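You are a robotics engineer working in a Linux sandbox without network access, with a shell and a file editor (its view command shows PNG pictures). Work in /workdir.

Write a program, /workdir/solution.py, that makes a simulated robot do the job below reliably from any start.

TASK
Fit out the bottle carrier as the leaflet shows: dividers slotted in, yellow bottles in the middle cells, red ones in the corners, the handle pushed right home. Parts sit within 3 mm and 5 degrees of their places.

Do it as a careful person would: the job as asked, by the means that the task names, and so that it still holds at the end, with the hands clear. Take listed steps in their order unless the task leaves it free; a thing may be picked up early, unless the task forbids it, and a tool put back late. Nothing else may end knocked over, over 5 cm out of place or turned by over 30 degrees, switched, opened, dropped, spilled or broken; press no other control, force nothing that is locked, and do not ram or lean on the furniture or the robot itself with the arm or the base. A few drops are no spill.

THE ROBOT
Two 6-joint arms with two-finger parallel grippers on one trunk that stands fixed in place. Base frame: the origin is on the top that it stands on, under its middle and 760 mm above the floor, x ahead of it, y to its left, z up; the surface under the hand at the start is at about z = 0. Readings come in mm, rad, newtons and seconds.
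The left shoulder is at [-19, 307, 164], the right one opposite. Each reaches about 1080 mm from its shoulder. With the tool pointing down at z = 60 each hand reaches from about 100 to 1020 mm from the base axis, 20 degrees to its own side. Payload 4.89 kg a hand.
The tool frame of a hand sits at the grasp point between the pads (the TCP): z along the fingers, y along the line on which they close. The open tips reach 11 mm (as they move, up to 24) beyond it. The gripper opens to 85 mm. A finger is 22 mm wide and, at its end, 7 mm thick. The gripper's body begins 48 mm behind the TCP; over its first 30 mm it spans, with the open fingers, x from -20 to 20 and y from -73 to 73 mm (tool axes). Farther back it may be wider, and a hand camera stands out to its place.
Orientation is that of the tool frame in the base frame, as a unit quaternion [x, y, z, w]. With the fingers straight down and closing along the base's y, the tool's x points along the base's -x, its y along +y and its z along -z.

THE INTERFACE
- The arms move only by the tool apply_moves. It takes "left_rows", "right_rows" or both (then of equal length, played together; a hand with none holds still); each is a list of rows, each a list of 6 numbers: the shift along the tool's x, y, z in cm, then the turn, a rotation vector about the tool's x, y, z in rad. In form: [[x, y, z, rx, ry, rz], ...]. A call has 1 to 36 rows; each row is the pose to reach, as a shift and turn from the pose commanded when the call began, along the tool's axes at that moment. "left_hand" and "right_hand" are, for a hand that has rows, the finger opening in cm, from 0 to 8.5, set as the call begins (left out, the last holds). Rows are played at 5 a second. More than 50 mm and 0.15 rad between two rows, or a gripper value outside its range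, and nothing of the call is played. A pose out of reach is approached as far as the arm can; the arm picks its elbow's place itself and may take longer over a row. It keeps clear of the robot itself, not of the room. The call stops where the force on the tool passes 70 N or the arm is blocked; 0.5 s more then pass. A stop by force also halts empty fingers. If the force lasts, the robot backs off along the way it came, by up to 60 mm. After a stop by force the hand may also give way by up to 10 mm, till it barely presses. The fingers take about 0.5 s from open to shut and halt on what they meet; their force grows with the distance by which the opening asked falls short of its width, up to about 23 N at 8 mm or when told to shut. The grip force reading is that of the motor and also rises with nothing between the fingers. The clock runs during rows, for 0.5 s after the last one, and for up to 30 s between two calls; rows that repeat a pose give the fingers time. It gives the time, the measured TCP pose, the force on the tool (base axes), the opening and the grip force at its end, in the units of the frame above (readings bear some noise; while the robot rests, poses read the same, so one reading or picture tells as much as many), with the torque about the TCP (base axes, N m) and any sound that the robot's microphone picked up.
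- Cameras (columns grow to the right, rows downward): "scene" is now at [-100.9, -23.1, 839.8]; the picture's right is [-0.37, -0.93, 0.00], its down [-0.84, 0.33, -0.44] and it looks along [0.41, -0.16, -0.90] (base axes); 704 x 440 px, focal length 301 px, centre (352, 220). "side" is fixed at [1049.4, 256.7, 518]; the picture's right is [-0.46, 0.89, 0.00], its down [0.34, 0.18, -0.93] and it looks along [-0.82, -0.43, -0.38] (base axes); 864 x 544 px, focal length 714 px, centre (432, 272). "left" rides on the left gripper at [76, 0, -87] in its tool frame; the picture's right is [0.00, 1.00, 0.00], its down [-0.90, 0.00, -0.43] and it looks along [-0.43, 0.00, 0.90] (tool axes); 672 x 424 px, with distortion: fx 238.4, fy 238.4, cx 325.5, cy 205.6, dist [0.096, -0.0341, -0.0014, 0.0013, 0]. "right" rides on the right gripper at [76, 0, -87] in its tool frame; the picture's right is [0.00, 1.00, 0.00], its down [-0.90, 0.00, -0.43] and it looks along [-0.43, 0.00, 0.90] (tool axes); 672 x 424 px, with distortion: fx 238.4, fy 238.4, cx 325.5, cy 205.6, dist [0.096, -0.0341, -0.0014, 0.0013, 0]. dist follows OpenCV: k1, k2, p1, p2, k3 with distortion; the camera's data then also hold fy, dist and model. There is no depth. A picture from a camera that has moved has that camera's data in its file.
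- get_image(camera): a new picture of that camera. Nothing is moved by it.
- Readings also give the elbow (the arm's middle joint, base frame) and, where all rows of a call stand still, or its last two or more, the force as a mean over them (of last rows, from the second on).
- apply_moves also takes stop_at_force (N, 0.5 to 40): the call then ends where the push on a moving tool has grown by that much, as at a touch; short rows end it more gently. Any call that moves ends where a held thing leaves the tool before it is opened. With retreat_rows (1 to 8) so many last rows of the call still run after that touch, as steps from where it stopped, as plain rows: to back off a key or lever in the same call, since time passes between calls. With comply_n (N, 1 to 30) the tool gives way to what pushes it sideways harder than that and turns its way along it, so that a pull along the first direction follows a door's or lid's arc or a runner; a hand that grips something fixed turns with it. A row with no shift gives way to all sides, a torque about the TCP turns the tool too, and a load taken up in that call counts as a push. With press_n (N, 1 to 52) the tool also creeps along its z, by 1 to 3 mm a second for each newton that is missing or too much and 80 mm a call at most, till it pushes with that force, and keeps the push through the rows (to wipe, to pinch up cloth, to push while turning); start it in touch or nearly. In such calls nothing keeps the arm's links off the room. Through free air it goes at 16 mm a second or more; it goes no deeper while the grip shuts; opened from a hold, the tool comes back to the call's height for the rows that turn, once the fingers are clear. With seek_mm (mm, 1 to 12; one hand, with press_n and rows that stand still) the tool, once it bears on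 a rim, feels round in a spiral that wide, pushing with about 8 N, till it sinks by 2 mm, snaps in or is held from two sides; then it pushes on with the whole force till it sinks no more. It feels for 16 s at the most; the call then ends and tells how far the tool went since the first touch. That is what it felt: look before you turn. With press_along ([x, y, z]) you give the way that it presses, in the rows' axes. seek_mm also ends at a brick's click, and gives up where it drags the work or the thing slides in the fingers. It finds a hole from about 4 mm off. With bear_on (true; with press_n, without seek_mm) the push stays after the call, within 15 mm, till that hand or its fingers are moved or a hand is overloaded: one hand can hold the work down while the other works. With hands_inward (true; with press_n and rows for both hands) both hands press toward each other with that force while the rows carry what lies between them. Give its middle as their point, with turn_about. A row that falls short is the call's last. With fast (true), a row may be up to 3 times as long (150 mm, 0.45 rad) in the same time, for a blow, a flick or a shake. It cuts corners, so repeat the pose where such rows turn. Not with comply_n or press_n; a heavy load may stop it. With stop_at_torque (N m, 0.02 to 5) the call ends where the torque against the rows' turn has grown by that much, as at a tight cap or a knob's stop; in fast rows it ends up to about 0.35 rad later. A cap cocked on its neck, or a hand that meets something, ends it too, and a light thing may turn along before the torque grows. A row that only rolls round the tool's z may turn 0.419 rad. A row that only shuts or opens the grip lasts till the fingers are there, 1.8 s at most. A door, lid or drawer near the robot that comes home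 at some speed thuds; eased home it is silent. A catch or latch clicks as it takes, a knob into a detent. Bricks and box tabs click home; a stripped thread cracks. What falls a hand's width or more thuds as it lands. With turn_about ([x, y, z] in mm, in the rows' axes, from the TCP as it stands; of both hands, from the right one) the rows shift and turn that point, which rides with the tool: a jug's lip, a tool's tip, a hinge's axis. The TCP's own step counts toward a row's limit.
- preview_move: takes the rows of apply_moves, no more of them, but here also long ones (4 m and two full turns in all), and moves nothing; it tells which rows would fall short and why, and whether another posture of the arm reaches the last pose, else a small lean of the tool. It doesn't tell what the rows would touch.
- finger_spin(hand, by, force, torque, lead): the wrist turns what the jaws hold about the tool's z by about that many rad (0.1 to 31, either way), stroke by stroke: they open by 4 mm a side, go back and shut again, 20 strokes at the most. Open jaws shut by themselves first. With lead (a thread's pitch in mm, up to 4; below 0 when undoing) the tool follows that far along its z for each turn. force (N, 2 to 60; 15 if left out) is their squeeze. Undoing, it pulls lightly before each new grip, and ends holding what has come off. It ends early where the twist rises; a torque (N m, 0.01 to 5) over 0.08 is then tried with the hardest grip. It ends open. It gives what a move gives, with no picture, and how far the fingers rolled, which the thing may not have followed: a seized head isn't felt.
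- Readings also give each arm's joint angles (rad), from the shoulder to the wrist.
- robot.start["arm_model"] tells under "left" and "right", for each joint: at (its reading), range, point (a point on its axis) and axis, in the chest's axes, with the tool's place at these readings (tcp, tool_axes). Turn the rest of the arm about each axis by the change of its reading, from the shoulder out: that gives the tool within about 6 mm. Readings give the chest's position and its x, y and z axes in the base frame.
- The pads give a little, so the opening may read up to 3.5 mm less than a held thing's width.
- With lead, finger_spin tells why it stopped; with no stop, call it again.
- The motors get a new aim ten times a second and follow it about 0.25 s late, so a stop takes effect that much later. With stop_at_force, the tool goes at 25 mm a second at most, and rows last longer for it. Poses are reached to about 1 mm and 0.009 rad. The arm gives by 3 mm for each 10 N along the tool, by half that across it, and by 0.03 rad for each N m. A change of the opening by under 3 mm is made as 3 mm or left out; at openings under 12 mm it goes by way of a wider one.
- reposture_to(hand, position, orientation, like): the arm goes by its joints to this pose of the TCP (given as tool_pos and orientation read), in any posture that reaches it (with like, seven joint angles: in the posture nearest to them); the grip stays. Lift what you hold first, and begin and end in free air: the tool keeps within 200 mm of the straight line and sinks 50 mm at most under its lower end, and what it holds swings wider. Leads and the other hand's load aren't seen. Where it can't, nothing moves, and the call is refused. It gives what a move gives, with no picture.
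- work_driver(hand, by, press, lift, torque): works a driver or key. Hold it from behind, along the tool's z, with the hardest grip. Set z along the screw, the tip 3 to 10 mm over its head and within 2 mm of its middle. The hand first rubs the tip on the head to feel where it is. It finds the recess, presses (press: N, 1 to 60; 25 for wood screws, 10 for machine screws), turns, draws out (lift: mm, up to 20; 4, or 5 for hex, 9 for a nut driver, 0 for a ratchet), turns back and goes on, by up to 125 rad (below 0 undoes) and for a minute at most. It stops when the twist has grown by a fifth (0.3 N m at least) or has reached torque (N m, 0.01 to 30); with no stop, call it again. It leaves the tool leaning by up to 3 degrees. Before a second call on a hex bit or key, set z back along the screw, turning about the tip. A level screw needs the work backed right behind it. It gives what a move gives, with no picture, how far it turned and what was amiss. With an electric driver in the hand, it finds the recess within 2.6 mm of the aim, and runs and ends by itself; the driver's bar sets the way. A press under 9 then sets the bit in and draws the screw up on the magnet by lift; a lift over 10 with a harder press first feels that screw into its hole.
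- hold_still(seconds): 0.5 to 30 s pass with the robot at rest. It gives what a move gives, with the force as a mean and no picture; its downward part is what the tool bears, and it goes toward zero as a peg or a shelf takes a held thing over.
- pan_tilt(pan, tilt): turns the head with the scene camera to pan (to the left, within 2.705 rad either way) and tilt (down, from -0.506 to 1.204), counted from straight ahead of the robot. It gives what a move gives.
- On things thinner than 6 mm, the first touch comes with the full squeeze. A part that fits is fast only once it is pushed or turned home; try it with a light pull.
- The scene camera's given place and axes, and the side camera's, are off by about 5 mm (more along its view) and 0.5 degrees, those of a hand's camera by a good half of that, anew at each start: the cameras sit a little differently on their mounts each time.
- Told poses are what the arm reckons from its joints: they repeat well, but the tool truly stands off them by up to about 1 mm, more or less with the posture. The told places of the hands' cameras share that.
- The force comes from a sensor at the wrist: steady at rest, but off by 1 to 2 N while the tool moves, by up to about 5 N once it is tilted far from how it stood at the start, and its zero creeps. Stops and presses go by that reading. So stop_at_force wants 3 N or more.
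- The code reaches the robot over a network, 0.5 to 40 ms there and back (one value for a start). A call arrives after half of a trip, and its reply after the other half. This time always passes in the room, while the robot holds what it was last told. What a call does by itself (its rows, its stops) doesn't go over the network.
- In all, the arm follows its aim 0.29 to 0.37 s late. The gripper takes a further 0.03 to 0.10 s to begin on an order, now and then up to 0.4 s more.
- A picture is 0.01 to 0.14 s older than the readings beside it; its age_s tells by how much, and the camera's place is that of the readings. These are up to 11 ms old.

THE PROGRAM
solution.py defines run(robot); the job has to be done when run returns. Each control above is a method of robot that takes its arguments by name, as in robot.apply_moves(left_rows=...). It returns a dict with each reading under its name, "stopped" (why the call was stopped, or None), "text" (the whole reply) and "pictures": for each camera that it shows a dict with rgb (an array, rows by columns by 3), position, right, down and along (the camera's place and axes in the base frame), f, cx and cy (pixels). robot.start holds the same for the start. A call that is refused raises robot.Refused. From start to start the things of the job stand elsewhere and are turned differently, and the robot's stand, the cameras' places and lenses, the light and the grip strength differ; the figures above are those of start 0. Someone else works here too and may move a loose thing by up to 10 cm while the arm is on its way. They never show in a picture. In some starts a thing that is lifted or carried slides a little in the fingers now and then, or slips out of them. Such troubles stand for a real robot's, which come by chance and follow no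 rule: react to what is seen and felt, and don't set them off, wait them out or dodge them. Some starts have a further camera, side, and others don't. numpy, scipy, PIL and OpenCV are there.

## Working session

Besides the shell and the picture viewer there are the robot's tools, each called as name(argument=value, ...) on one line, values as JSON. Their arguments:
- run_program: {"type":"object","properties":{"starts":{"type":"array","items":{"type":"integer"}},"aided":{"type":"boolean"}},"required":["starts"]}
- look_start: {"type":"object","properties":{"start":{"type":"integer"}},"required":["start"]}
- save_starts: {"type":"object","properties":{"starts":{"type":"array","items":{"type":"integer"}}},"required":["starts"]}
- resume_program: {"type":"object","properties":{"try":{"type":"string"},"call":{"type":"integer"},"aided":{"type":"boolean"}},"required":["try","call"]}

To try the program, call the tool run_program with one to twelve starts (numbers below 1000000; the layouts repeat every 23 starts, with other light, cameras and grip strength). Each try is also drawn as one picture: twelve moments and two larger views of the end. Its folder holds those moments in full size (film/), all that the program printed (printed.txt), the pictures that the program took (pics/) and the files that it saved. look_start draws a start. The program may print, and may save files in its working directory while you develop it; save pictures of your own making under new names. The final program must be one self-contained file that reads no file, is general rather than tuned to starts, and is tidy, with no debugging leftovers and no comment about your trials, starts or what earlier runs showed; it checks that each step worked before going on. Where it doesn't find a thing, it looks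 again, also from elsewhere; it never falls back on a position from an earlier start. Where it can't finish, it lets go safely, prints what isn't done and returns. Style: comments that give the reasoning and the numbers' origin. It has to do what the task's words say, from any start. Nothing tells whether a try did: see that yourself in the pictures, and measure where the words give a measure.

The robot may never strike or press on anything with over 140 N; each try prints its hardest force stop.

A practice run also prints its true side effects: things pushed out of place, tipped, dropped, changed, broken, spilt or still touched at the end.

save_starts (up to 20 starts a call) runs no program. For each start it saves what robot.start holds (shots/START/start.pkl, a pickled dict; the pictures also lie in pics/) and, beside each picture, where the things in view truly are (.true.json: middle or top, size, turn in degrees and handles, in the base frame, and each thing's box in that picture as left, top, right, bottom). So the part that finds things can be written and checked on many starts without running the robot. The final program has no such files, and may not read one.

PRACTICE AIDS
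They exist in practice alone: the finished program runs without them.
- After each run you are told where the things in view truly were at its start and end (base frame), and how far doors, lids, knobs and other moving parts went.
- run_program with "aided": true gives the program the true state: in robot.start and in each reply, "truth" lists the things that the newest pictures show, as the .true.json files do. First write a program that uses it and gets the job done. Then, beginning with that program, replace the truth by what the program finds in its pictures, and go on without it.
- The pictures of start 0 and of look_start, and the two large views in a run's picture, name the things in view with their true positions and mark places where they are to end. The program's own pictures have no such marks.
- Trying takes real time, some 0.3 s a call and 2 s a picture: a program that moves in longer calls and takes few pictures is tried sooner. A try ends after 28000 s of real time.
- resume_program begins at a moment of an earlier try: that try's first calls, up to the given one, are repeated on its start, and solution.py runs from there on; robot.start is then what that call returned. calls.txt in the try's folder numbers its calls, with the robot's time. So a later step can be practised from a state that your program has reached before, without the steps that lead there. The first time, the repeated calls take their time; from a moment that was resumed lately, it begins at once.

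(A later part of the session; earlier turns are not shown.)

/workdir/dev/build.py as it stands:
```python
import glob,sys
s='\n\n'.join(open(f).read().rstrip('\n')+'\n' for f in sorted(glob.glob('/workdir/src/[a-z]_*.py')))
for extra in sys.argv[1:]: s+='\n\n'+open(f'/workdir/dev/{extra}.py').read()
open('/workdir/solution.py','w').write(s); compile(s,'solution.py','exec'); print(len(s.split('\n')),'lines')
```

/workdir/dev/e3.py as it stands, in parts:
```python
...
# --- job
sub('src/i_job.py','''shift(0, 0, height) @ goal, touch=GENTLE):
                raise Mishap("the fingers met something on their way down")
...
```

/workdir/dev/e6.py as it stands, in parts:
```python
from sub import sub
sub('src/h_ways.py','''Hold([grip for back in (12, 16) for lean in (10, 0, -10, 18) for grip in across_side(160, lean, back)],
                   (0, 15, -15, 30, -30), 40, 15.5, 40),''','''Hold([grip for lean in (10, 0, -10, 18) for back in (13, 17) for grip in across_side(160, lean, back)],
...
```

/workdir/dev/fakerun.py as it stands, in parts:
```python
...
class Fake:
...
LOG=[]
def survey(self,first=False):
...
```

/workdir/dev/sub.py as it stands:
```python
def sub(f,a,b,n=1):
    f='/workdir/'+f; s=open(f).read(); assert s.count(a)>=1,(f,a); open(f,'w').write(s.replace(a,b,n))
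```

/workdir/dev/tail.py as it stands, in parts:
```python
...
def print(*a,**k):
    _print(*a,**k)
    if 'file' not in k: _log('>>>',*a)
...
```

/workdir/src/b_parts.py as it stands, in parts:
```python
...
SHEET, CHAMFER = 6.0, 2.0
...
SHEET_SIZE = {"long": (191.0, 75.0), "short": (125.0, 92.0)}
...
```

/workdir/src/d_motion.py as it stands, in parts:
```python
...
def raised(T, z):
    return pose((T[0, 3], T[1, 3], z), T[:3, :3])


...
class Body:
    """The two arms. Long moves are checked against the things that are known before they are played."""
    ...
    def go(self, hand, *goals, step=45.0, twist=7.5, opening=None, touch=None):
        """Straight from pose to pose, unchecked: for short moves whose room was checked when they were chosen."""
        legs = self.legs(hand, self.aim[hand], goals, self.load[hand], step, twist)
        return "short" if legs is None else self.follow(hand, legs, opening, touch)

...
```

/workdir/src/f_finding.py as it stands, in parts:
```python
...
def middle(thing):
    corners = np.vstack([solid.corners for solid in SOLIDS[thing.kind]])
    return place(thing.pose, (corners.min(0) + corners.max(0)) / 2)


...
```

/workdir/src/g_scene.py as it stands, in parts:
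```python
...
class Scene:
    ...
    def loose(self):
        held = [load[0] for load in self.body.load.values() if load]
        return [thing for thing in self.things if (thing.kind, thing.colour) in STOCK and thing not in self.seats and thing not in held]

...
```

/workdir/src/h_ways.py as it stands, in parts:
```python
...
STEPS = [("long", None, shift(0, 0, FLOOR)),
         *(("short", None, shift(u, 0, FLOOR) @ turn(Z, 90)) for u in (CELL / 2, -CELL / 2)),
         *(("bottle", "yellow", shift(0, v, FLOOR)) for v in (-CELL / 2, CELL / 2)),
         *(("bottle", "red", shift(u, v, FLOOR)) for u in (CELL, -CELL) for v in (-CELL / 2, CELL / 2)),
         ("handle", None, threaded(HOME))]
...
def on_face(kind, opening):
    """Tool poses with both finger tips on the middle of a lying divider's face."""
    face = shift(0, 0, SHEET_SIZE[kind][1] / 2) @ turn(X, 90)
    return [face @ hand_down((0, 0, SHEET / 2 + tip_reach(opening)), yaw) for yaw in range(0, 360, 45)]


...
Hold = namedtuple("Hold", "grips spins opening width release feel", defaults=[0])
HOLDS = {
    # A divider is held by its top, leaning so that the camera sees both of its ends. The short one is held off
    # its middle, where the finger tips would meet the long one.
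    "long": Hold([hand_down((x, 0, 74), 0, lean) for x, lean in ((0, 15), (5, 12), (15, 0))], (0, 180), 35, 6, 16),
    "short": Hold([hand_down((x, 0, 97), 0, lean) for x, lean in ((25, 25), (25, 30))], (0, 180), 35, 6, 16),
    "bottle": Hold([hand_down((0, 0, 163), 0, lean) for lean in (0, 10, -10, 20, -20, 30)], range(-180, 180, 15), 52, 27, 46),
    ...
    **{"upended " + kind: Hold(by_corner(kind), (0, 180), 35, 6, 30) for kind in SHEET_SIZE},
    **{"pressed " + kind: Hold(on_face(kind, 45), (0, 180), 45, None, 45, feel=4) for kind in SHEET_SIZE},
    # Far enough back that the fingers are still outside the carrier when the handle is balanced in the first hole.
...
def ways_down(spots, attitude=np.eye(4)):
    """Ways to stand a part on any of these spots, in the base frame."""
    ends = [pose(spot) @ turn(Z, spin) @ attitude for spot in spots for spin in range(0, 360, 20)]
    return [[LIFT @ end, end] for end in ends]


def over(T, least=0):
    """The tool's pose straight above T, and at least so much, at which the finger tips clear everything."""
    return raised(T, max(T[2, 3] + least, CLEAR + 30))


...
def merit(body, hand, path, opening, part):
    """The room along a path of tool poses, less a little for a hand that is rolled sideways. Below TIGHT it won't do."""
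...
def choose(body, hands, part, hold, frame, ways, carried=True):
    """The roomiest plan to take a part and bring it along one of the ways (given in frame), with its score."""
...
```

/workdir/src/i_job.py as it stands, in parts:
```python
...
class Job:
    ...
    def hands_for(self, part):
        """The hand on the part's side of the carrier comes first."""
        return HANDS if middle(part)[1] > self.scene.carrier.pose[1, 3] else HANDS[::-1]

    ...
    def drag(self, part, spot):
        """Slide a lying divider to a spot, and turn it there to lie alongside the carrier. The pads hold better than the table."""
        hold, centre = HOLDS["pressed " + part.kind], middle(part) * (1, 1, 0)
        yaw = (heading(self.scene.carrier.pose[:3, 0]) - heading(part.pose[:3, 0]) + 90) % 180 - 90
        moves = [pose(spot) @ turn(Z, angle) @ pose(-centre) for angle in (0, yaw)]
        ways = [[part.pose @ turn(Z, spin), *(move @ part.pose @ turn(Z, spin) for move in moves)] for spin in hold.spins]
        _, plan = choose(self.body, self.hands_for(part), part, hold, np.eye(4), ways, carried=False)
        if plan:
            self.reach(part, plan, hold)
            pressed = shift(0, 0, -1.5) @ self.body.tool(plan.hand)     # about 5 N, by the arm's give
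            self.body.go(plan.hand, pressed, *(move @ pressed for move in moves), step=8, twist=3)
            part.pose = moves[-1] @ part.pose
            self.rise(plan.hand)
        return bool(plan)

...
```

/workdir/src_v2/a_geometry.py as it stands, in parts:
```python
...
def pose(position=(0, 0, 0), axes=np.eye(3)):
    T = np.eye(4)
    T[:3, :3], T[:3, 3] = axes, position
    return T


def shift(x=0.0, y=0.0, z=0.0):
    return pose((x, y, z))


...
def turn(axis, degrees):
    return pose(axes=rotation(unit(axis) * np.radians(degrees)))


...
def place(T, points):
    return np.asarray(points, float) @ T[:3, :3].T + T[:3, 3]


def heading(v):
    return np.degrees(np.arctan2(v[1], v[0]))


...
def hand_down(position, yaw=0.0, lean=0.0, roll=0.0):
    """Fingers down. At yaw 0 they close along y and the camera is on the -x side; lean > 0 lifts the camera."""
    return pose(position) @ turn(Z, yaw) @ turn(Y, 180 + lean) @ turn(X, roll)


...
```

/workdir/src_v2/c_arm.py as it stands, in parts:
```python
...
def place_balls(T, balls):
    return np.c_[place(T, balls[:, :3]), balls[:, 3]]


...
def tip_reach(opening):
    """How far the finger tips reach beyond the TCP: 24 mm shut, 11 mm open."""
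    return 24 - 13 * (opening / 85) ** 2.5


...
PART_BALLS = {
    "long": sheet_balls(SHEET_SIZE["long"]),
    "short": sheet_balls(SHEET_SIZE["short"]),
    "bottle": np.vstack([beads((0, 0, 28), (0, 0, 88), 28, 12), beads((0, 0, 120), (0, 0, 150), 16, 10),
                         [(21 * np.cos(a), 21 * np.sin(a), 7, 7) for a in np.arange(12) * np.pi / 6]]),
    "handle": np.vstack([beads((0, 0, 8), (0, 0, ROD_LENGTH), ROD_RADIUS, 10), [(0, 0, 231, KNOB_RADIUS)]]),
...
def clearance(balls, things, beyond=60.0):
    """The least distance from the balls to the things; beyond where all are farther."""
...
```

```bash
cd /workdir/dev && cat > /tmp/e.py <<'EOF'
from sub import sub
sub('src/i_job.py','''        """Slide a lying divider to a spot, and turn it there to lie alongside the carrier. The pads hold better than the table."""
        hold, centre = HOLDS["pressed " + part.kind], middle(part) * (1, 1, 0)
        yaw = (heading(self.scene.carrier.pose[:3, 0]) - heading(part.pose[:3, 0]) + 90) % 180 - 90
        moves = [pose(spot) @ turn(Z, angle) @ pose(-centre) for angle in (0, yaw)]
        ways = [[part.pose @ turn(Z, spin), *(move @ part.pose @ turn(Z, spin) for move in moves)] for spin in hold.spins]
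        _, plan = choose(self.body, self.hands_for(part), part, hold, np.eye(4), ways, carried=False)
''','''        """Slide a lying divider to a spot under two finger tips, which hold it better than the table does.

        There it is turned to a heading of 60 degrees, at which both wrists can lean as far as the grip on its edges needs."""
        hold, centre = HOLDS["pressed " + part.kind], middle(part) * (1, 1, 0)
        yaw = (60 - heading(part.pose[:3, 0]) + 90) % 180 - 90
        moves = [pose(spot) @ turn(Z, angle) @ pose(-centre) for angle in (0, yaw)]
        way = [part.pose, *(move @ part.pose for move in moves)]
        _, plan = choose(self.body, self.hands_for(part), part, hold, np.eye(4), [way], carried=False)
''')
sub('src/h_ways.py','''    face = shift(0, 0, SHEET_SIZE[kind][1] / 2) @ turn(X, 90)
    return [face @ hand_down((0, 0, SHEET / 2 + tip_reach(opening)), yaw) for yaw in range(0, 360, 45)]''','''    faces = [shift(0, 0, SHEET_SIZE[kind][1] / 2) @ turn(X, side) for side in (90, -90)]
    return [face @ hand_down((0, 0, SHEET / 2 + tip_reach(opening)), yaw) for yaw in range(0, 360, 45) for face in faces]''')
sub('src/h_ways.py','Hold(on_face(kind, 45), (0, 180), 45','Hold(on_face(kind, 45), (0,), 45')
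EOF
PYTHONPATH=$PYTHONPATH:/workdir/dev python /tmp/e.py; cat fakerun.py; cat fake.py | head -120; python build.py
```

```text
import sys,time,io,contextlib,numpy as np
sys.path.insert(0,'/workdir/dev')
import lib,types,truth,pickle
from lib import *
class Fake:
    class Refused(Exception): pass
    def __init__(s,n):
        s.start=pickle.load(open(f'/workdir/shots/{n}/start.pkl','rb')); s.now=dict(s.start); s.now['text']=''; s.now['stopped']=None
        s.b=Body(s); s.T={h:s.b.tool(h) for h in HANDS}; s.t=0; s.calls=0; s.n=n; s.w=10
    def set(s,h,T):
        s.T[h]=T; q=s.b.arms[h].joints(T); assert q is not None
        s.now=dict(s.now); s.now[h+'_tool_pos']=T[:3,3].round(1).tolist(); s.now[h+'_orientation']=Rotation.from_matrix(T[:3,:3]).as_quat().tolist(); s.now[h+'_joint angles']=np.insert(q,2,0).tolist(); s.now['t']=round(s.t,1)
    def apply_moves(s,**a):
        h='left' if 'left_rows' in a else 'right'; rows=a[h+'_rows']; assert 1<=len(rows)<=36
        P=np.eye(4); s.calls+=1
        for r in rows:
            Q=pose(np.array(r[:3])*10,rotation(r[3:])); d,g=gap(P,Q); assert d<=50 and g<=8.59,(d,g); P=Q
            s.t+=max(.2,d/25 if 'stop_at_force' in a else 0)
        s.t+=.5; s.set(h,s.T[h]@P)
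        if h+'_hand' in a: assert 0<=a[h+'_hand']<=8.5; s.now[h+'_width']=a[h+'_hand']*10 or s.w
        return s.now
    def reposture_to(s,hand,position,orientation,like): s.set(hand,pose(position,Rotation.from_quat(orientation).as_matrix())); return s.now
    def pan_tilt(s,**a): return s.now
LOG=[]
def survey(self,first=False):
    r=self.body.robot
    if not first: raise Stuck('resurvey')
    T=truth.things(r.n); th=true_things(T)
    for t in th:
        if t.kind=='bottle' and t.t['tilt']>45: t.pose=pose(t.t['centre'])@turn(Z,{6:-72,15:49}[r.n%23])@shift(-82.5)@ON_SIDE
    if not any(t.kind=='carrier' for t in th): th.append(Thing('carrier',pose((225,{228:-117,278:-67,328:-17}[[int(t['centre'][1]) for t in T if 'carafe' in t['name']][0]],0))@turn(Z,-90)))
    self.look_down(); self.things+=th; self.carrier=[t for t in th if t.kind=='carrier'][0]; self.move_carrier(self.carrier.pose)
    for hand in('right','left'):
        a=len(self.look_from(hand,[hand_down(self.carrier.pose[:3,3]+290*Z,SIDE[hand]*yaw,10) for yaw in (0,90,-90)])),len(self.look_from(hand,self.lookouts(hand,False)))
        if a!=(3,2): LOG.append(('views',hand,a))
def look(self,camera):
    for hand,load in self.body.load.items():
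        if load: load[0].pose=self.body.tool(hand)@inverse(load[1])
Scene.survey=survey; Scene.look=look; Scene.follow=lambda *a:True
class F:
    def __init__(s,views,thing,*a,**k): s.thing=thing; s.pose=thing.pose; s.support=1 if thing.kind!='handle' or len(a)<3 or abs(thing.pose[1,3]-(a[2][1,3]+101-BALANCED))<3 else .9; s.count=199
lib.Fit=F; lib.shows_colour=lambda *a:True
_shut=Job.shut
def shut(self,part,plan,hold): self.body.robot.w=hold.width; _shut(self,part,plan,hold)
Job.shut=shut
_press=Job.press
def press(self,*a): r=_press(self,*a); return r if r is None else 0
Job.press=press
_move=Job.move
def move(self,hand,*p,**k):
    if k.get('step')==2: assert self.body.legs(hand,self.body.aim[hand],[T@self.body.load[hand][1] for T in p],1,2); return 'touched'
    return _move(self,hand,*p,**k)
Job.move=move
_ch=lib.choose
def ch(body,hands,part,*a,**k):
    r=_ch(body,hands,part,*a,**k); LOG.append(f"{part.kind[0]}{r[1].hand[0].upper() if r[1] else ''}{r[0]:.0f}"+(f"/{angle_between((part.pose@r[1].hold)[:3,2],-Z):.0f}" if r[1] else '')); return r
lib.choose=ch
if __name__=='__main__':
  for n in map(int,sys.argv[1:]):
    f=Fake(n); t=time.time(); o=io.StringIO(); LOG.clear()
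    with contextlib.redirect_stdout(o): run(f)
    print(n,'t',round(f.t),'calls',f.calls,'cpu',round(time.time()-t),*LOG,o.getvalue().replace('\n',' | '),flush=True)
"""Kinematic stand-in for the robot: checks row limits and planning without physics."""
import pickle,sys,time,numpy as np
sys.path.insert(0,'/workdir/dev'); sys.path.insert(0,'/workdir')
import truth
import solution as S
class Fake:
    class Refused(Exception): pass
    def __init__(s,n):
        s.start=pickle.load(open(f'/workdir/shots/{n}/start.pkl','rb')); s.start['truth']=truth.things(n); s.now=dict(s.start); s.now['text']=''; s.now['stopped']=None
        s.b=S.Body(s); s.T={h:s.b.tool(h) for h in S.HANDS}; s.t=0; s.calls=0
    def set(s,h,T):
        s.T[h]=T; q=s.b.arms[h].joints(T); assert q is not None
        s.now=dict(s.now); s.now[h+'_tool_pos']=T[:3,3].round(1).tolist(); s.now[h+'_orientation']=S.Rotation.from_matrix(T[:3,:3]).as_quat().tolist(); s.now[h+'_joint angles']=np.insert(q,2,0).tolist(); s.now['t']=round(s.t,1)
    def apply_moves(s,**a):
        h='left' if 'left_rows' in a else 'right'; rows=a[h+'_rows']; assert 1<=len(rows)<=36
        P=np.eye(4); s.calls+=1
        for r in rows:
            Q=S.pose(np.array(r[:3])*10,S.rotation(r[3:])); d,g=S.gap(P,Q); assert d<=50 and g<=8.59,(d,g); P=Q
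            s.t+=max(.2,d/25 if 'stop_at_force' in a else 0)
        s.t+=.5; s.set(h,s.T[h]@P)
        if h+'_hand' in a: s.now[h+'_width']=a[h+'_hand']*10 or 10
        return s.now
    def reposture_to(s,hand,position,orientation,like): s.set(hand,S.pose(position,S.Rotation.from_quat(orientation).as_matrix())); return s.now
    def pan_tilt(s,**a): return s.now
1804 lines
```

```bash
cd /workdir/dev && head -30 lib.py; (timeout 550 python t_fall.py 1 10 > /tmp/f1.txt 2>&1 &) ; timeout 550 python t_fall.py 2 10 > /tmp/f2.txt 2>&1; sleep 5; cat /tmp/f1.txt /tmp/f2.txt
```

```text
import glob,pickle,sys,os,time
sys.path.insert(0,'/workdir/dev')
for _f in sorted(glob.glob('/workdir/src/[a-z]_*.py')): exec(compile(open(_f).read(),_f,'exec'))
_d=pickle.load(open('/workdir/shots/12/start.pkl','rb'))
ARMS={h:Arm(h,_d['arm_model'][h],np.array(_d['chest position'])) for h in HANDS}
def load(f): return pickle.load(open(f,'rb'))
def toolof(p,h): n=p['now']; return pose(n[h+'_tool_pos'],Rotation.from_quat(n[h+'_orientation']).as_matrix())
def blockers(p):
    n=p['now']; cam=np.array(p['position'])
    b=np.vstack([x for h in HANDS for x in (*ARMS[h].links(np.delete(n[h+'_joint angles'],2)),place_balls(toolof(p,h),gripper_balls(n[h+'_width'])))])
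    return b[np.linalg.norm(b[:,:3]-cam,axis=1)>b[:,3]+30]
def view(f,corr=np.eye(4)):
    p=load(f) if isinstance(f,str) else f; v=View(p,corr,blockers(p)); v.p=p; v.name=f if isinstance(f,str) else ''; return v
NAMES={'long':'long divider','short':'short divider','handle':'carrier handle','carrier':'bottle carrier'}
def true_pose(kind,t):
    c=np.array(t['centre'])
    if kind=='carrier': return pose((*c[:2],0))@turn(Z,t['yaw'])
    if kind in('long','short'): return pose(c)@turn(Z,t['yaw'])@shift(0,0,-t['size'][2]/2)
    if kind=='bottle': return pose((*c[:2],t['foot_top_z'][0]))
    return pose(c)@turn(Z,t['yaw']+90)@shift(-121)@turn(Y,90)
def true_things(truth):
    out=[]
    for t in truth:
        kind=next((k for k,v in NAMES.items() if v==t['name']),'bottle' if 'small' in t['name'] else None)
        if kind: th=Thing(kind,true_pose(kind,t),t['name'].split()[1] if kind=='bottle' else None); th.t=t; out.append(th)
    return out
def draw(v,items,scale=2,crop=None,gain=1.3,label=''):
    im=np.clip(cv2.resize(v.p['rgb'][:,:,::-1],None,fx=scale,fy=scale,interpolation=cv2.INTER_CUBIC)*float(gain),0,255).astype(np.uint8)
    for th,others in items:
        e=Edges(v,th,others)
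8 long 346 101 288 l-inf lR2/0 lL1/45 lR11/45 lR8/15 ok cpu 3 t 164
3 long 375 29 96 lL5/45 lL12/45 lR8/15 ok cpu 3 t 124
3 short 380 -46 174 sR2/30 sL10/45 sL5/25 ok cpu 2 t 130
0 short 413 -20 26 sL2/30 sL12/45 sL6/25 ok cpu 19 t 120
3 long 410 27 262 lL5/37 lL9/33 lL8/15 ok cpu 4 t 131
3 short 420 -53 36 s-inf sR6/0 s-inf there is no room to stand it up cpu 11 t 29
3 short 392 -43 173 s-inf sR6/0 s-inf there is no room to stand it up cpu 1 t 51
12 short 400 104 -12 sL4/45 sR11/45 sL5/25 ok cpu 3 t 141
8 short 368 22 187 sL3/37 sL8/33 sR6/25 ok cpu 3 t 130
3 short 432 15 147 s-inf sL5/0 s-inf there is no room to stand it up cpu 1 t 46
0 short 401 3 177 s-inf sL6/0 s-inf there is no room to stand it up cpu 1 t 30
3 long 378 91 306 lL6/45 lL10/45 lL7/15 ok cpu 3 t 119
0 short 406 -9 175 s-inf sR6/0 s-inf there is no room to stand it up cpu 1 t 51
0 short 429 80 182 sL4/45 sL8/33 sL5/25 ok cpu 3 t 119
3 short 414 3 165 s-inf sL5/0 s-inf there is no room to stand it up cpu 1 t 31
```

```bash
cd /workdir/dev && pkill -f t_fall; cat > t_fall2.py <<'EOF'
from fakerun import *
for n in (3,0,12):
    f=Fake(n); job=Job(f); job.scene.survey(first=True); b=job.body; C=job.scene.carrier.pose
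    t=[t for t in b.things if t.kind=='long'][0]; t.pose=C@STEPS[0][2]; job.scene.seats[t]=STEPS[0][2]
    t=[t for t in b.things if t.kind=='short'][0]; t.pose=C@STEPS[1][2]; job.scene.seats[t]=STEPS[1][2]
    part=[t for t in job.scene.loose() if t.kind=='short'][0]
    spots = list(place(raised(C, 0), [(0, 165, 0), (60, 165, 0), (-60, 165, 0)]))
    print(n,C[:3,3],spots)
    (length, height), upended = SHEET_SIZE[part.kind], HOLDS["upended " + part.kind]
    for yaw in (0,30,45,60,75,90,120,150,180,210,240,270,300,330):
      for face in (-90,90):
        part.pose=pose(spots[0]+3*Z)@turn(Z,yaw)@turn(X,face)@shift(0,0,-height/2)
        ways = [way for way in ways_down(spots, shift(height / 2, 0, length / 2) @ turn(Y, -90))
                if any(merit(b, hand, [over(way[-1] @ grip), way[-1] @ grip], upended.opening, part) > 8
                       for hand in HANDS for grip in upended.grips)]
        hold=HOLDS['fallen short']
        takes=[(h[0],k,sp,round(m)) for h in HANDS for k,g in enumerate(hold.grips) for sp in (0,180) for m in [merit(b,h,[over(part.pose@turn(Z,sp)@g),part.pose@turn(Z,sp)@g],hold.opening,part)] if m>-1e9]
        others=[t for t in b.things if t is not part]
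        ways = [way for way in ways if clearance(place_balls(way[-1], PART_BALLS[part.kind]), others) > 15]
        puts=[(h[0],k,sum(merit(b,h,[T@g for T in w],hold.release+4,part)>-1e9 for w in ways)) for h in HANDS for k,g in enumerate(hold.grips)]
        LOG.clear(); lib.choose(b,job.hands_for(part),part,hold,np.eye(4),ways)
        print(yaw,face,len(ways),takes,[p for p in puts if p[2]] if yaw==0 else '',LOG,flush=True)
        break
EOF
timeout 550 python t_fall2.py
```

```text
3 [ 225. -117.    0.] [array([ 390., -117.,    0.]), array([ 390., -177.,    0.]), array([390., -57.,   0.])]
0 -90 37 [('l', 0, 0, 5), ('l', 2, 0, 6), ('l', 4, 0, 5), ('r', 2, 0, 6), ('r', 4, 0, 5)] [('l', 0, np.int64(12)), ('l', 1, np.int64(17)), ('l', 2, np.int64(11)), ('l', 3, np.int64(13)), ('l', 4, np.int64(6)), ('l', 5, np.int64(8)), ('r', 0, np.int64(8)), ('r', 1, np.int64(10)), ('r', 2, np.int64(7)), ('r', 3, np.int64(6)), ('r', 4, np.int64(7)), ('r', 5, np.int64(4))] ['sR4/37']
30 -90 37 [('l', 2, 0, 6), ('l', 4, 0, 5), ('r', 2, 0, 6), ('r', 4, 0, 5)]  ['sL4/37']
45 -90 37 [('l', 0, 0, 5), ('l', 2, 0, 6), ('l', 4, 0, 5), ('r', 0, 0, 5), ('r', 2, 0, 6), ('r', 4, 0, 5)]  ['sL5/45']
60 -90 37 [('l', 0, 0, 5), ('l', 2, 0, 6), ('l', 4, 0, 5), ('r', 0, 0, 5), ('r', 2, 0, 6), ('r', 4, 0, 5)]  ['sR5/45']
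75 -90 37 [('l', 0, 0, 5), ('l', 2, 0, 6), ('l', 4, 0, 5), ('r', 0, 0, 5), ('r', 2, 0, 6), ('r', 4, 0, 5)]  ['sL5/45']
90 -90 37 [('l', 2, 0, 3), ('l', 4, 0, 4), ('l', 5, 180, 4), ('r', 2, 0, 3), ('r', 4, 0, 4)]  ['sL2/30']
120 -90 37 [('l', 1, 180, 5), ('l', 3, 180, 6), ('l', 5, 180, 5), ('r', 1, 180, 5), ('r', 3, 180, 6), ('r', 5, 180, 5)]  ['sL5/45']
150 -90 37 [('l', 3, 180, 3), ('l', 5, 180, 5), ('r', 3, 180, 3), ('r', 5, 180, 5)]  ['sR2/30']
180 -90 37 [('l', 5, 180, 4), ('r', 5, 180, 4)]  ['sL1/30']
210 -90 37 [('l', 3, 180, 6), ('l', 4, 0, 5), ('l', 5, 180, 5), ('r', 3, 180, 6), ('r', 5, 180, 5)]  ['sL3/30']
240 -90 37 [('l', 1, 180, 5), ('l', 3, 180, 6), ('l', 4, 0, 5), ('l', 5, 180, 5), ('r', 1, 180, 5), ('r', 3, 180, 6), ('r', 5, 180, 5)]  ['sR4/45']
270 -90 37 [('l', 0, 0, 5), ('l', 1, 180, 5), ('l', 2, 0, 6), ('l', 3, 180, 6), ('l', 4, 0, 5), ('l', 5, 180, 5), ('r', 1, 180, 5), ('r', 3, 180, 6), ('r', 4, 0, 5), ('r', 5, 180, 5)]  ['sL5/45']
300 -90 37 [('l', 0, 0, 4), ('l', 1, 180, 5), ('l', 2, 0, 6), ('l', 3, 180, 6), ('l', 4, 0, 5), ('l', 5, 180, 5), ('r', 0, 0, 4), ('r', 2, 0, 6), ('r', 4, 0, 5), ('r', 5, 180, 5)]  ['sR4/37']
330 -90 37 [('l', 4, 0, 3), ('r', 4, 0, 3), ('r', 5, 180, 5)]  ['sR3/30']
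0 [ 225. -117.    0.] [array([ 390., -117.,    0.]), array([ 390., -177.,    0.]), array([390., -57.,   0.])]
0 -90 40 [('l', 0, 0, 5), ('l', 2, 0, 6), ('l', 4, 0, 5), ('r', 2, 0, 6), ('r', 4, 0, 5)] [('l', 0, np.int64(13)), ('l', 1, np.int64(17)), ('l', 2, np.int64(11)), ('l', 3, np.int64(13)), ('l', 4, np.int64(6)), ('l', 5, np.int64(8)), ('r', 0, np.int64(9)), ('r', 1, np.int64(10)), ('r', 2, np.int64(7)), ('r', 3, np.int64(6)), ('r', 4, np.int64(7)), ('r', 5, np.int64(4))] ['sR4/37']
30 -90 40 [('l', 2, 0, 6), ('l', 4, 0, 5), ('r', 2, 0, 6), ('r', 4, 0, 5)]  ['sL4/37']
45 -90 40 [('l', 0, 0, 5), ('l', 2, 0, 6), ('l', 4, 0, 5), ('r', 0, 0, 5), ('r', 2, 0, 6), ('r', 4, 0, 5)]  ['sL5/45']
60 -90 40 [('l', 0, 0, 5), ('l', 2, 0, 6), ('l', 4, 0, 5), ('r', 0, 0, 5), ('r', 2, 0, 6), ('r', 4, 0, 5)]  ['sR5/45']
75 -90 40 [('l', 0, 0, 5), ('l', 2, 0, 6), ('l', 4, 0, 5), ('r', 0, 0, 5), ('r', 2, 0, 6), ('r', 4, 0, 5)]  ['sL5/45']
90 -90 40 [('l', 2, 0, 3), ('l', 3, 180, 3), ('l', 4, 0, 4), ('l', 5, 180, 4), ('r', 2, 0, 3), ('r', 4, 0, 4)]  ['sL2/30']
120 -90 40 [('l', 1, 180, 5), ('l', 3, 180, 6), ('l', 5, 180, 5), ('r', 1, 180, 5), ('r', 3, 180, 6), ('r', 5, 180, 5)]  ['sL5/45']
150 -90 40 [('l', 3, 180, 3), ('l', 5, 180, 5), ('r', 3, 180, 3), ('r', 5, 180, 5)]  ['sR2/30']
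180 -90 40 [('l', 5, 180, 4), ('r', 5, 180, 4)]  ['sL1/30']
210 -90 40 [('l', 3, 180, 6), ('l', 4, 0, 5), ('l', 5, 180, 5), ('r', 3, 180, 6), ('r', 5, 180, 5)]  ['sL3/30']
240 -90 40 [('l', 1, 180, 5), ('l', 3, 180, 6), ('l', 4, 0, 5), ('l', 5, 180, 5), ('r', 1, 180, 5), ('r', 3, 180, 6), ('r', 5, 180, 5)]  ['sR4/45']
270 -90 40 [('l', 0, 0, 5), ('l', 1, 180, 5), ('l', 2, 0, 6), ('l', 3, 180, 6), ('l', 4, 0, 5), ('l', 5, 180, 5), ('r', 1, 180, 5), ('r', 3, 180, 6), ('r', 4, 0, 5), ('r', 5, 180, 5)]  ['sL5/45']
300 -90 40 [('l', 0, 0, 4), ('l', 1, 180, 5), ('l', 2, 0, 6), ('l', 3, 180, 6), ('l', 4, 0, 5), ('l', 5, 180, 5), ('r', 0, 0, 4), ('r', 2, 0, 6), ('r', 4, 0, 5), ('r', 5, 180, 5)]  ['sR4/37']
330 -90 40 [('l', 4, 0, 3), ('r', 4, 0, 3), ('r', 5, 180, 5)]  ['sR3/30']
12 [225. -17.   0.] [array([390., -17.,   0.]), array([390., -77.,   0.]), array([390.,  43.,   0.])]
0 -90 45 [('l', 0, 0, 4), ('l', 2, 0, 6), ('l', 4, 0, 5), ('r', 4, 0, 5)] [('l', 0, np.int64(19)), ('l', 1, np.int64(19)), ('l', 2, np.int64(17)), ('l', 3, np.int64(13)), ('l', 4, np.int64(12)), ('l', 5, np.int64(10)), ('r', 0, np.int64(13)), ('r', 1, np.int64(11)), ('r', 2, np.int64(10)), ('r', 3, np.int64(5)), ('r', 4, np.int64(8)), ('r', 5, np.int64(4))] ['sL4/37']
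30 -90 45 [('l', 0, 0, 5), ('l', 2, 0, 6), ('l', 4, 0, 5), ('r', 0, 0, 5), ('r', 2, 0, 6), ('r', 4, 0, 5)]  ['sL5/45']
45 -90 45 [('l', 0, 0, 5), ('l', 2, 0, 6), ('l', 4, 0, 5), ('r', 0, 0, 5), ('r', 2, 0, 6), ('r', 4, 0, 5)]  ['sL5/45']
60 -90 45 [('l', 0, 0, 5), ('l', 2, 0, 6), ('l', 4, 0, 5), ('r', 0, 0, 5), ('r', 2, 0, 6), ('r', 4, 0, 5)]  ['sL5/45']
75 -90 45 [('l', 0, 0, 5), ('l', 2, 0, 6), ('l', 4, 0, 5), ('r', 0, 0, 5), ('r', 2, 0, 6), ('r', 4, 0, 5)]  ['sL5/45']
90 -90 45 [('l', 2, 0, 3), ('l', 3, 180, 3), ('l', 4, 0, 4), ('l', 5, 180, 4), ('r', 2, 0, 3), ('r', 4, 0, 4)]  ['sL2/30']
120 -90 45 [('l', 1, 180, 5), ('l', 3, 180, 6), ('l', 5, 180, 5), ('r', 1, 180, 4), ('r', 3, 180, 6), ('r', 5, 180, 5)]  ['sL4/45']
150 -90 45 [('l', 3, 180, 6), ('l', 5, 180, 5), ('r', 3, 180, 6), ('r', 5, 180, 5)]  ['sL4/37']
180 -90 45 [('l', 1, 180, 5), ('l', 3, 180, 6), ('l', 5, 180, 5), ('r', 3, 180, 6), ('r', 5, 180, 5)]  ['sL4/45']
210 -90 45 [('l', 3, 180, 6), ('l', 4, 0, 5), ('l', 5, 180, 5), ('r', 3, 180, 5), ('r', 5, 180, 5)]  ['sL3/30']
240 -90 45 [('l', 1, 180, 5), ('l', 3, 180, 6), ('l', 4, 0, 5), ('l', 5, 180, 5), ('r', 1, 180, 5), ('r', 3, 180, 6), ('r', 5, 180, 5)]  ['sL4/45']
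270 -90 45 [('l', 0, 0, 5), ('l', 1, 180, 5), ('l', 2, 0, 6), ('l', 3, 180, 6), ('l', 4, 0, 5), ('l', 5, 180, 5), ('r', 1, 180, 5), ('r', 3, 180, 6), ('r', 5, 180, 5)]  ['sL5/45']
300 -90 45 [('l', 0, 0, 5), ('l', 1, 180, 5), ('l', 2, 0, 6), ('l', 3, 180, 6), ('l', 4, 0, 5), ('l', 5, 180, 5), ('r', 0, 0, 5), ('r', 2, 0, 6), ('r', 3, 180, 5), ('r', 4, 0, 5), ('r', 5, 180, 5)]  ['sL5/45']
330 -90 45 [('l', 0, 0, 5), ('l', 2, 0, 6), ('l', 4, 0, 5), ('r', 2, 0, 6), ('r', 4, 0, 5), ('r', 5, 180, 5)]  ['sL5/45']
```

```bash
cd /workdir/dev && python - <<'EOF'
s=open('fakerun.py').read()
s=s.replace("_ch=lib.choose","_go=Body.go\ndef go(self,hand,*g,**k):\n    if k.get('step')==3: return 'touched'\n    return _go(self,hand,*g,**k)\nBody.go=go\n_ch=lib.choose")
open('fakerun.py','w').write(s)
EOF
sed -n '/^def reach/,$p' /dev/null; (timeout 500 python t_fall.py 1 12 > /tmp/f1.txt 2>&1 &) ; timeout 500 python t_fall.py 2 12 > /tmp/f2.txt 2>&1; sleep 5; cat /tmp/f1.txt /tmp/f2.txt
```

```text
8 long 346 101 288 l-inf lR2/0 lR5/45 lL10/45 lL8/15 ok cpu 3 t 155
3 long 375 29 96 lL5/45 lR12/45 lL7/15 ok cpu 3 t 126
3 short 380 -46 174 sR2/30 sL10/45 sL5/25 ok cpu 3 t 128
0 short 413 -20 26 sL2/30 sL12/45 sL6/25 ok cpu 19 t 133
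3 long 410 27 262 lL5/37 lL9/33 lL8/15 ok cpu 4 t 129
0 long 387 -49 68 lR6/45 lL12/45 lR8/15 ok cpu 3 t 131
3 short 431 -63 170 s-inf sR3/0 sR4/45 sL10/45 sL5/25 ok cpu 9 t 169
8 short 401 83 166 sL4/45 sR8/33 sR5/25 ok cpu 3 t 141
8 long 386 22 91 lL6/45 lL12/45 lR8/15 ok cpu 3 t 123
3 short 420 -53 36 s-inf sR6/0 sR5/45 sL11/33 sL5/25 ok cpu 14 t 169
3 short 392 -43 173 s-inf sR6/0 sR4/45 sL10/45 sL5/25 ok cpu 3 t 191
12 short 400 104 -12 sL4/45 sR11/45 sL5/25 ok cpu 3 t 139
8 short 368 22 187 sL3/37 sL8/33 sR6/25 ok cpu 3 t 128
3 short 432 15 147 s-inf sL5/0 sL5/45 sL11/45 sL5/25 ok cpu 3 t 176
0 short 401 3 177 s-inf sL6/0 sL4/45 sL9/33 sL6/25 ok cpu 3 t 171
3 long 378 91 306 lL6/45 lL10/45 lL7/15 ok cpu 3 t 130
0 short 406 -9 175 s-inf sR6/0 sL4/45 sL9/33 sL6/25 ok cpu 3 t 195
0 short 429 80 182 sL4/45 sL8/33 sR5/25 ok cpu 3 t 139
3 short 414 3 165 s-inf sL5/0 sR4/45 sL10/45 sL5/25 ok cpu 3 t 173
0 short 396 -50 178 s-inf sR6/0 sR4/45 sL10/45 sL5/25 ok cpu 3 t 191
3 short 380 18 204 sL4/45 sL9/33 sL6/25 ok cpu 3 t 124
```

```bash
cd /workdir/dev && pkill -f t_fall; python resume.py 022_start6 29 x_go
```

```text
1893 lines
try 022_start6 call 94
```

resume_program(try="022_start6", call=94, aided=true)

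```text
start 6: the program ran to its end; ended at 876 s after 180 calls; force stops 0; side effects: none; picture: runs/027_start6/film.png
truly, at the start (base frame, mm): long divider middle [376.0, 159.0, 52.0], turned -92.0 degrees; short divider middle [253.0, 173.0, 60.0], turned -2.0 degrees; short divider middle [250.0, 83.0, 60.0], turned -2.0 degrees; carrier handle middle [149.0, 164.0, 31.0], turned 178.0 degrees; small red bottle middle [318.0, -409.0, 97.0], turned -107.0 degrees; small yellow bottle middle [304.0, -496.0, 97.0], turned -94.0 degrees; small red bottle middle [436.0, -365.0, 28.0], turned -162.0 degrees; small red bottle middle [223.0, -498.0, 97.0], turned -107.0 degrees; small yellow bottle middle [224.0, -321.0, 97.0], turned -90.0 degrees; small red bottle middle [224.0, -409.0, 97.0], turned -73.0 degrees; bottle carrier middle [225.0, -117.0, 110.0], turned -90.0 degrees; bottle board middle [270.0, -409.0, 7.0], turned -90.0 degrees; divider board middle [271.0, 162.0, 19.0], turned -92.0 degrees; glass middle [606.0, 121.0, 45.0], turned 166.0 degrees; water carafe middle [610.0, 228.0, 105.0], turned 180.0 degrees; bottle carrier leaflet middle [561.0, -445.0, 133.0], turned -89.0 degrees
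truly, at the end (base frame, mm): long divider middle [225.0, -117.0, 46.0], turned -90.0 degrees; short divider middle [391.0, -55.0, 63.0], turned 101.0 degrees; short divider middle [225.0, -149.0, 54.0], turned 0.0 degrees; carrier handle middle [149.0, 164.0, 31.0], turned 178.0 degrees; small red bottle middle [318.0, -409.0, 97.0], turned -107.0 degrees; small yellow bottle middle [304.0, -496.0, 97.0], turned -94.0 degrees; small red bottle middle [436.0, -365.0, 28.0], turned -162.0 degrees; small red bottle middle [223.0, -498.0, 97.0], turned -107.0 degrees; small yellow bottle middle [224.0, -321.0, 97.0], turned -90.0 degrees; small red bottle middle [224.0, -409.0, 97.0], turned -73.0 degrees; water carafe middle [610.0, 228.0, 105.0], turned 180.0 degrees; orange middle [520.0, 413.0, 38.0], turned -177.0 degrees; fruit bowl middle [555.0, 403.0, 36.0], turned -180.0 degrees; apple middle [592.0, 404.0, 37.0], turned -179.0 degrees; glass middle [606.0, 121.0, 45.0], turned 166.0 degrees; divider board middle [271.0, 162.0, 19.0], turned -92.0 degrees
The short divider: things have been moved. Looking again.
The short divider: things have been moved. Looking again.
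The short divider: it slipped from the fingers. Looking again.
The short divider: it is not where it was. Looking again.
The short divider: it was not found. Looking again.
Traceback (most recent call last):
  File "solution.py", line 1872, in run
    try: _run(_Logged(robot))
         ~~~~^^^^^^^^^^^^^^^^
  File "solution.py", line 1886, in _run
    trial(job)
    ~~~~~^^^^^
  File "solution.py", line 1892, in trial
    print('step done',job.step(left))
                      ~~~~~~~~^^^^^^
  File "solution.py", line 1864, in _step
    a=steps[0]; _log('=== STEP',a[:2],_r(a[2][:3,3])); return _step0(self,steps)
                                                              ~~~~~~^^^^^^^^^^^^
  File "solution.py", line 1788, in step
    raise Stuck(f"the {name(kind, colour)} could not be put in")
<run_path>.Stuck: the short divider could not be put in
```

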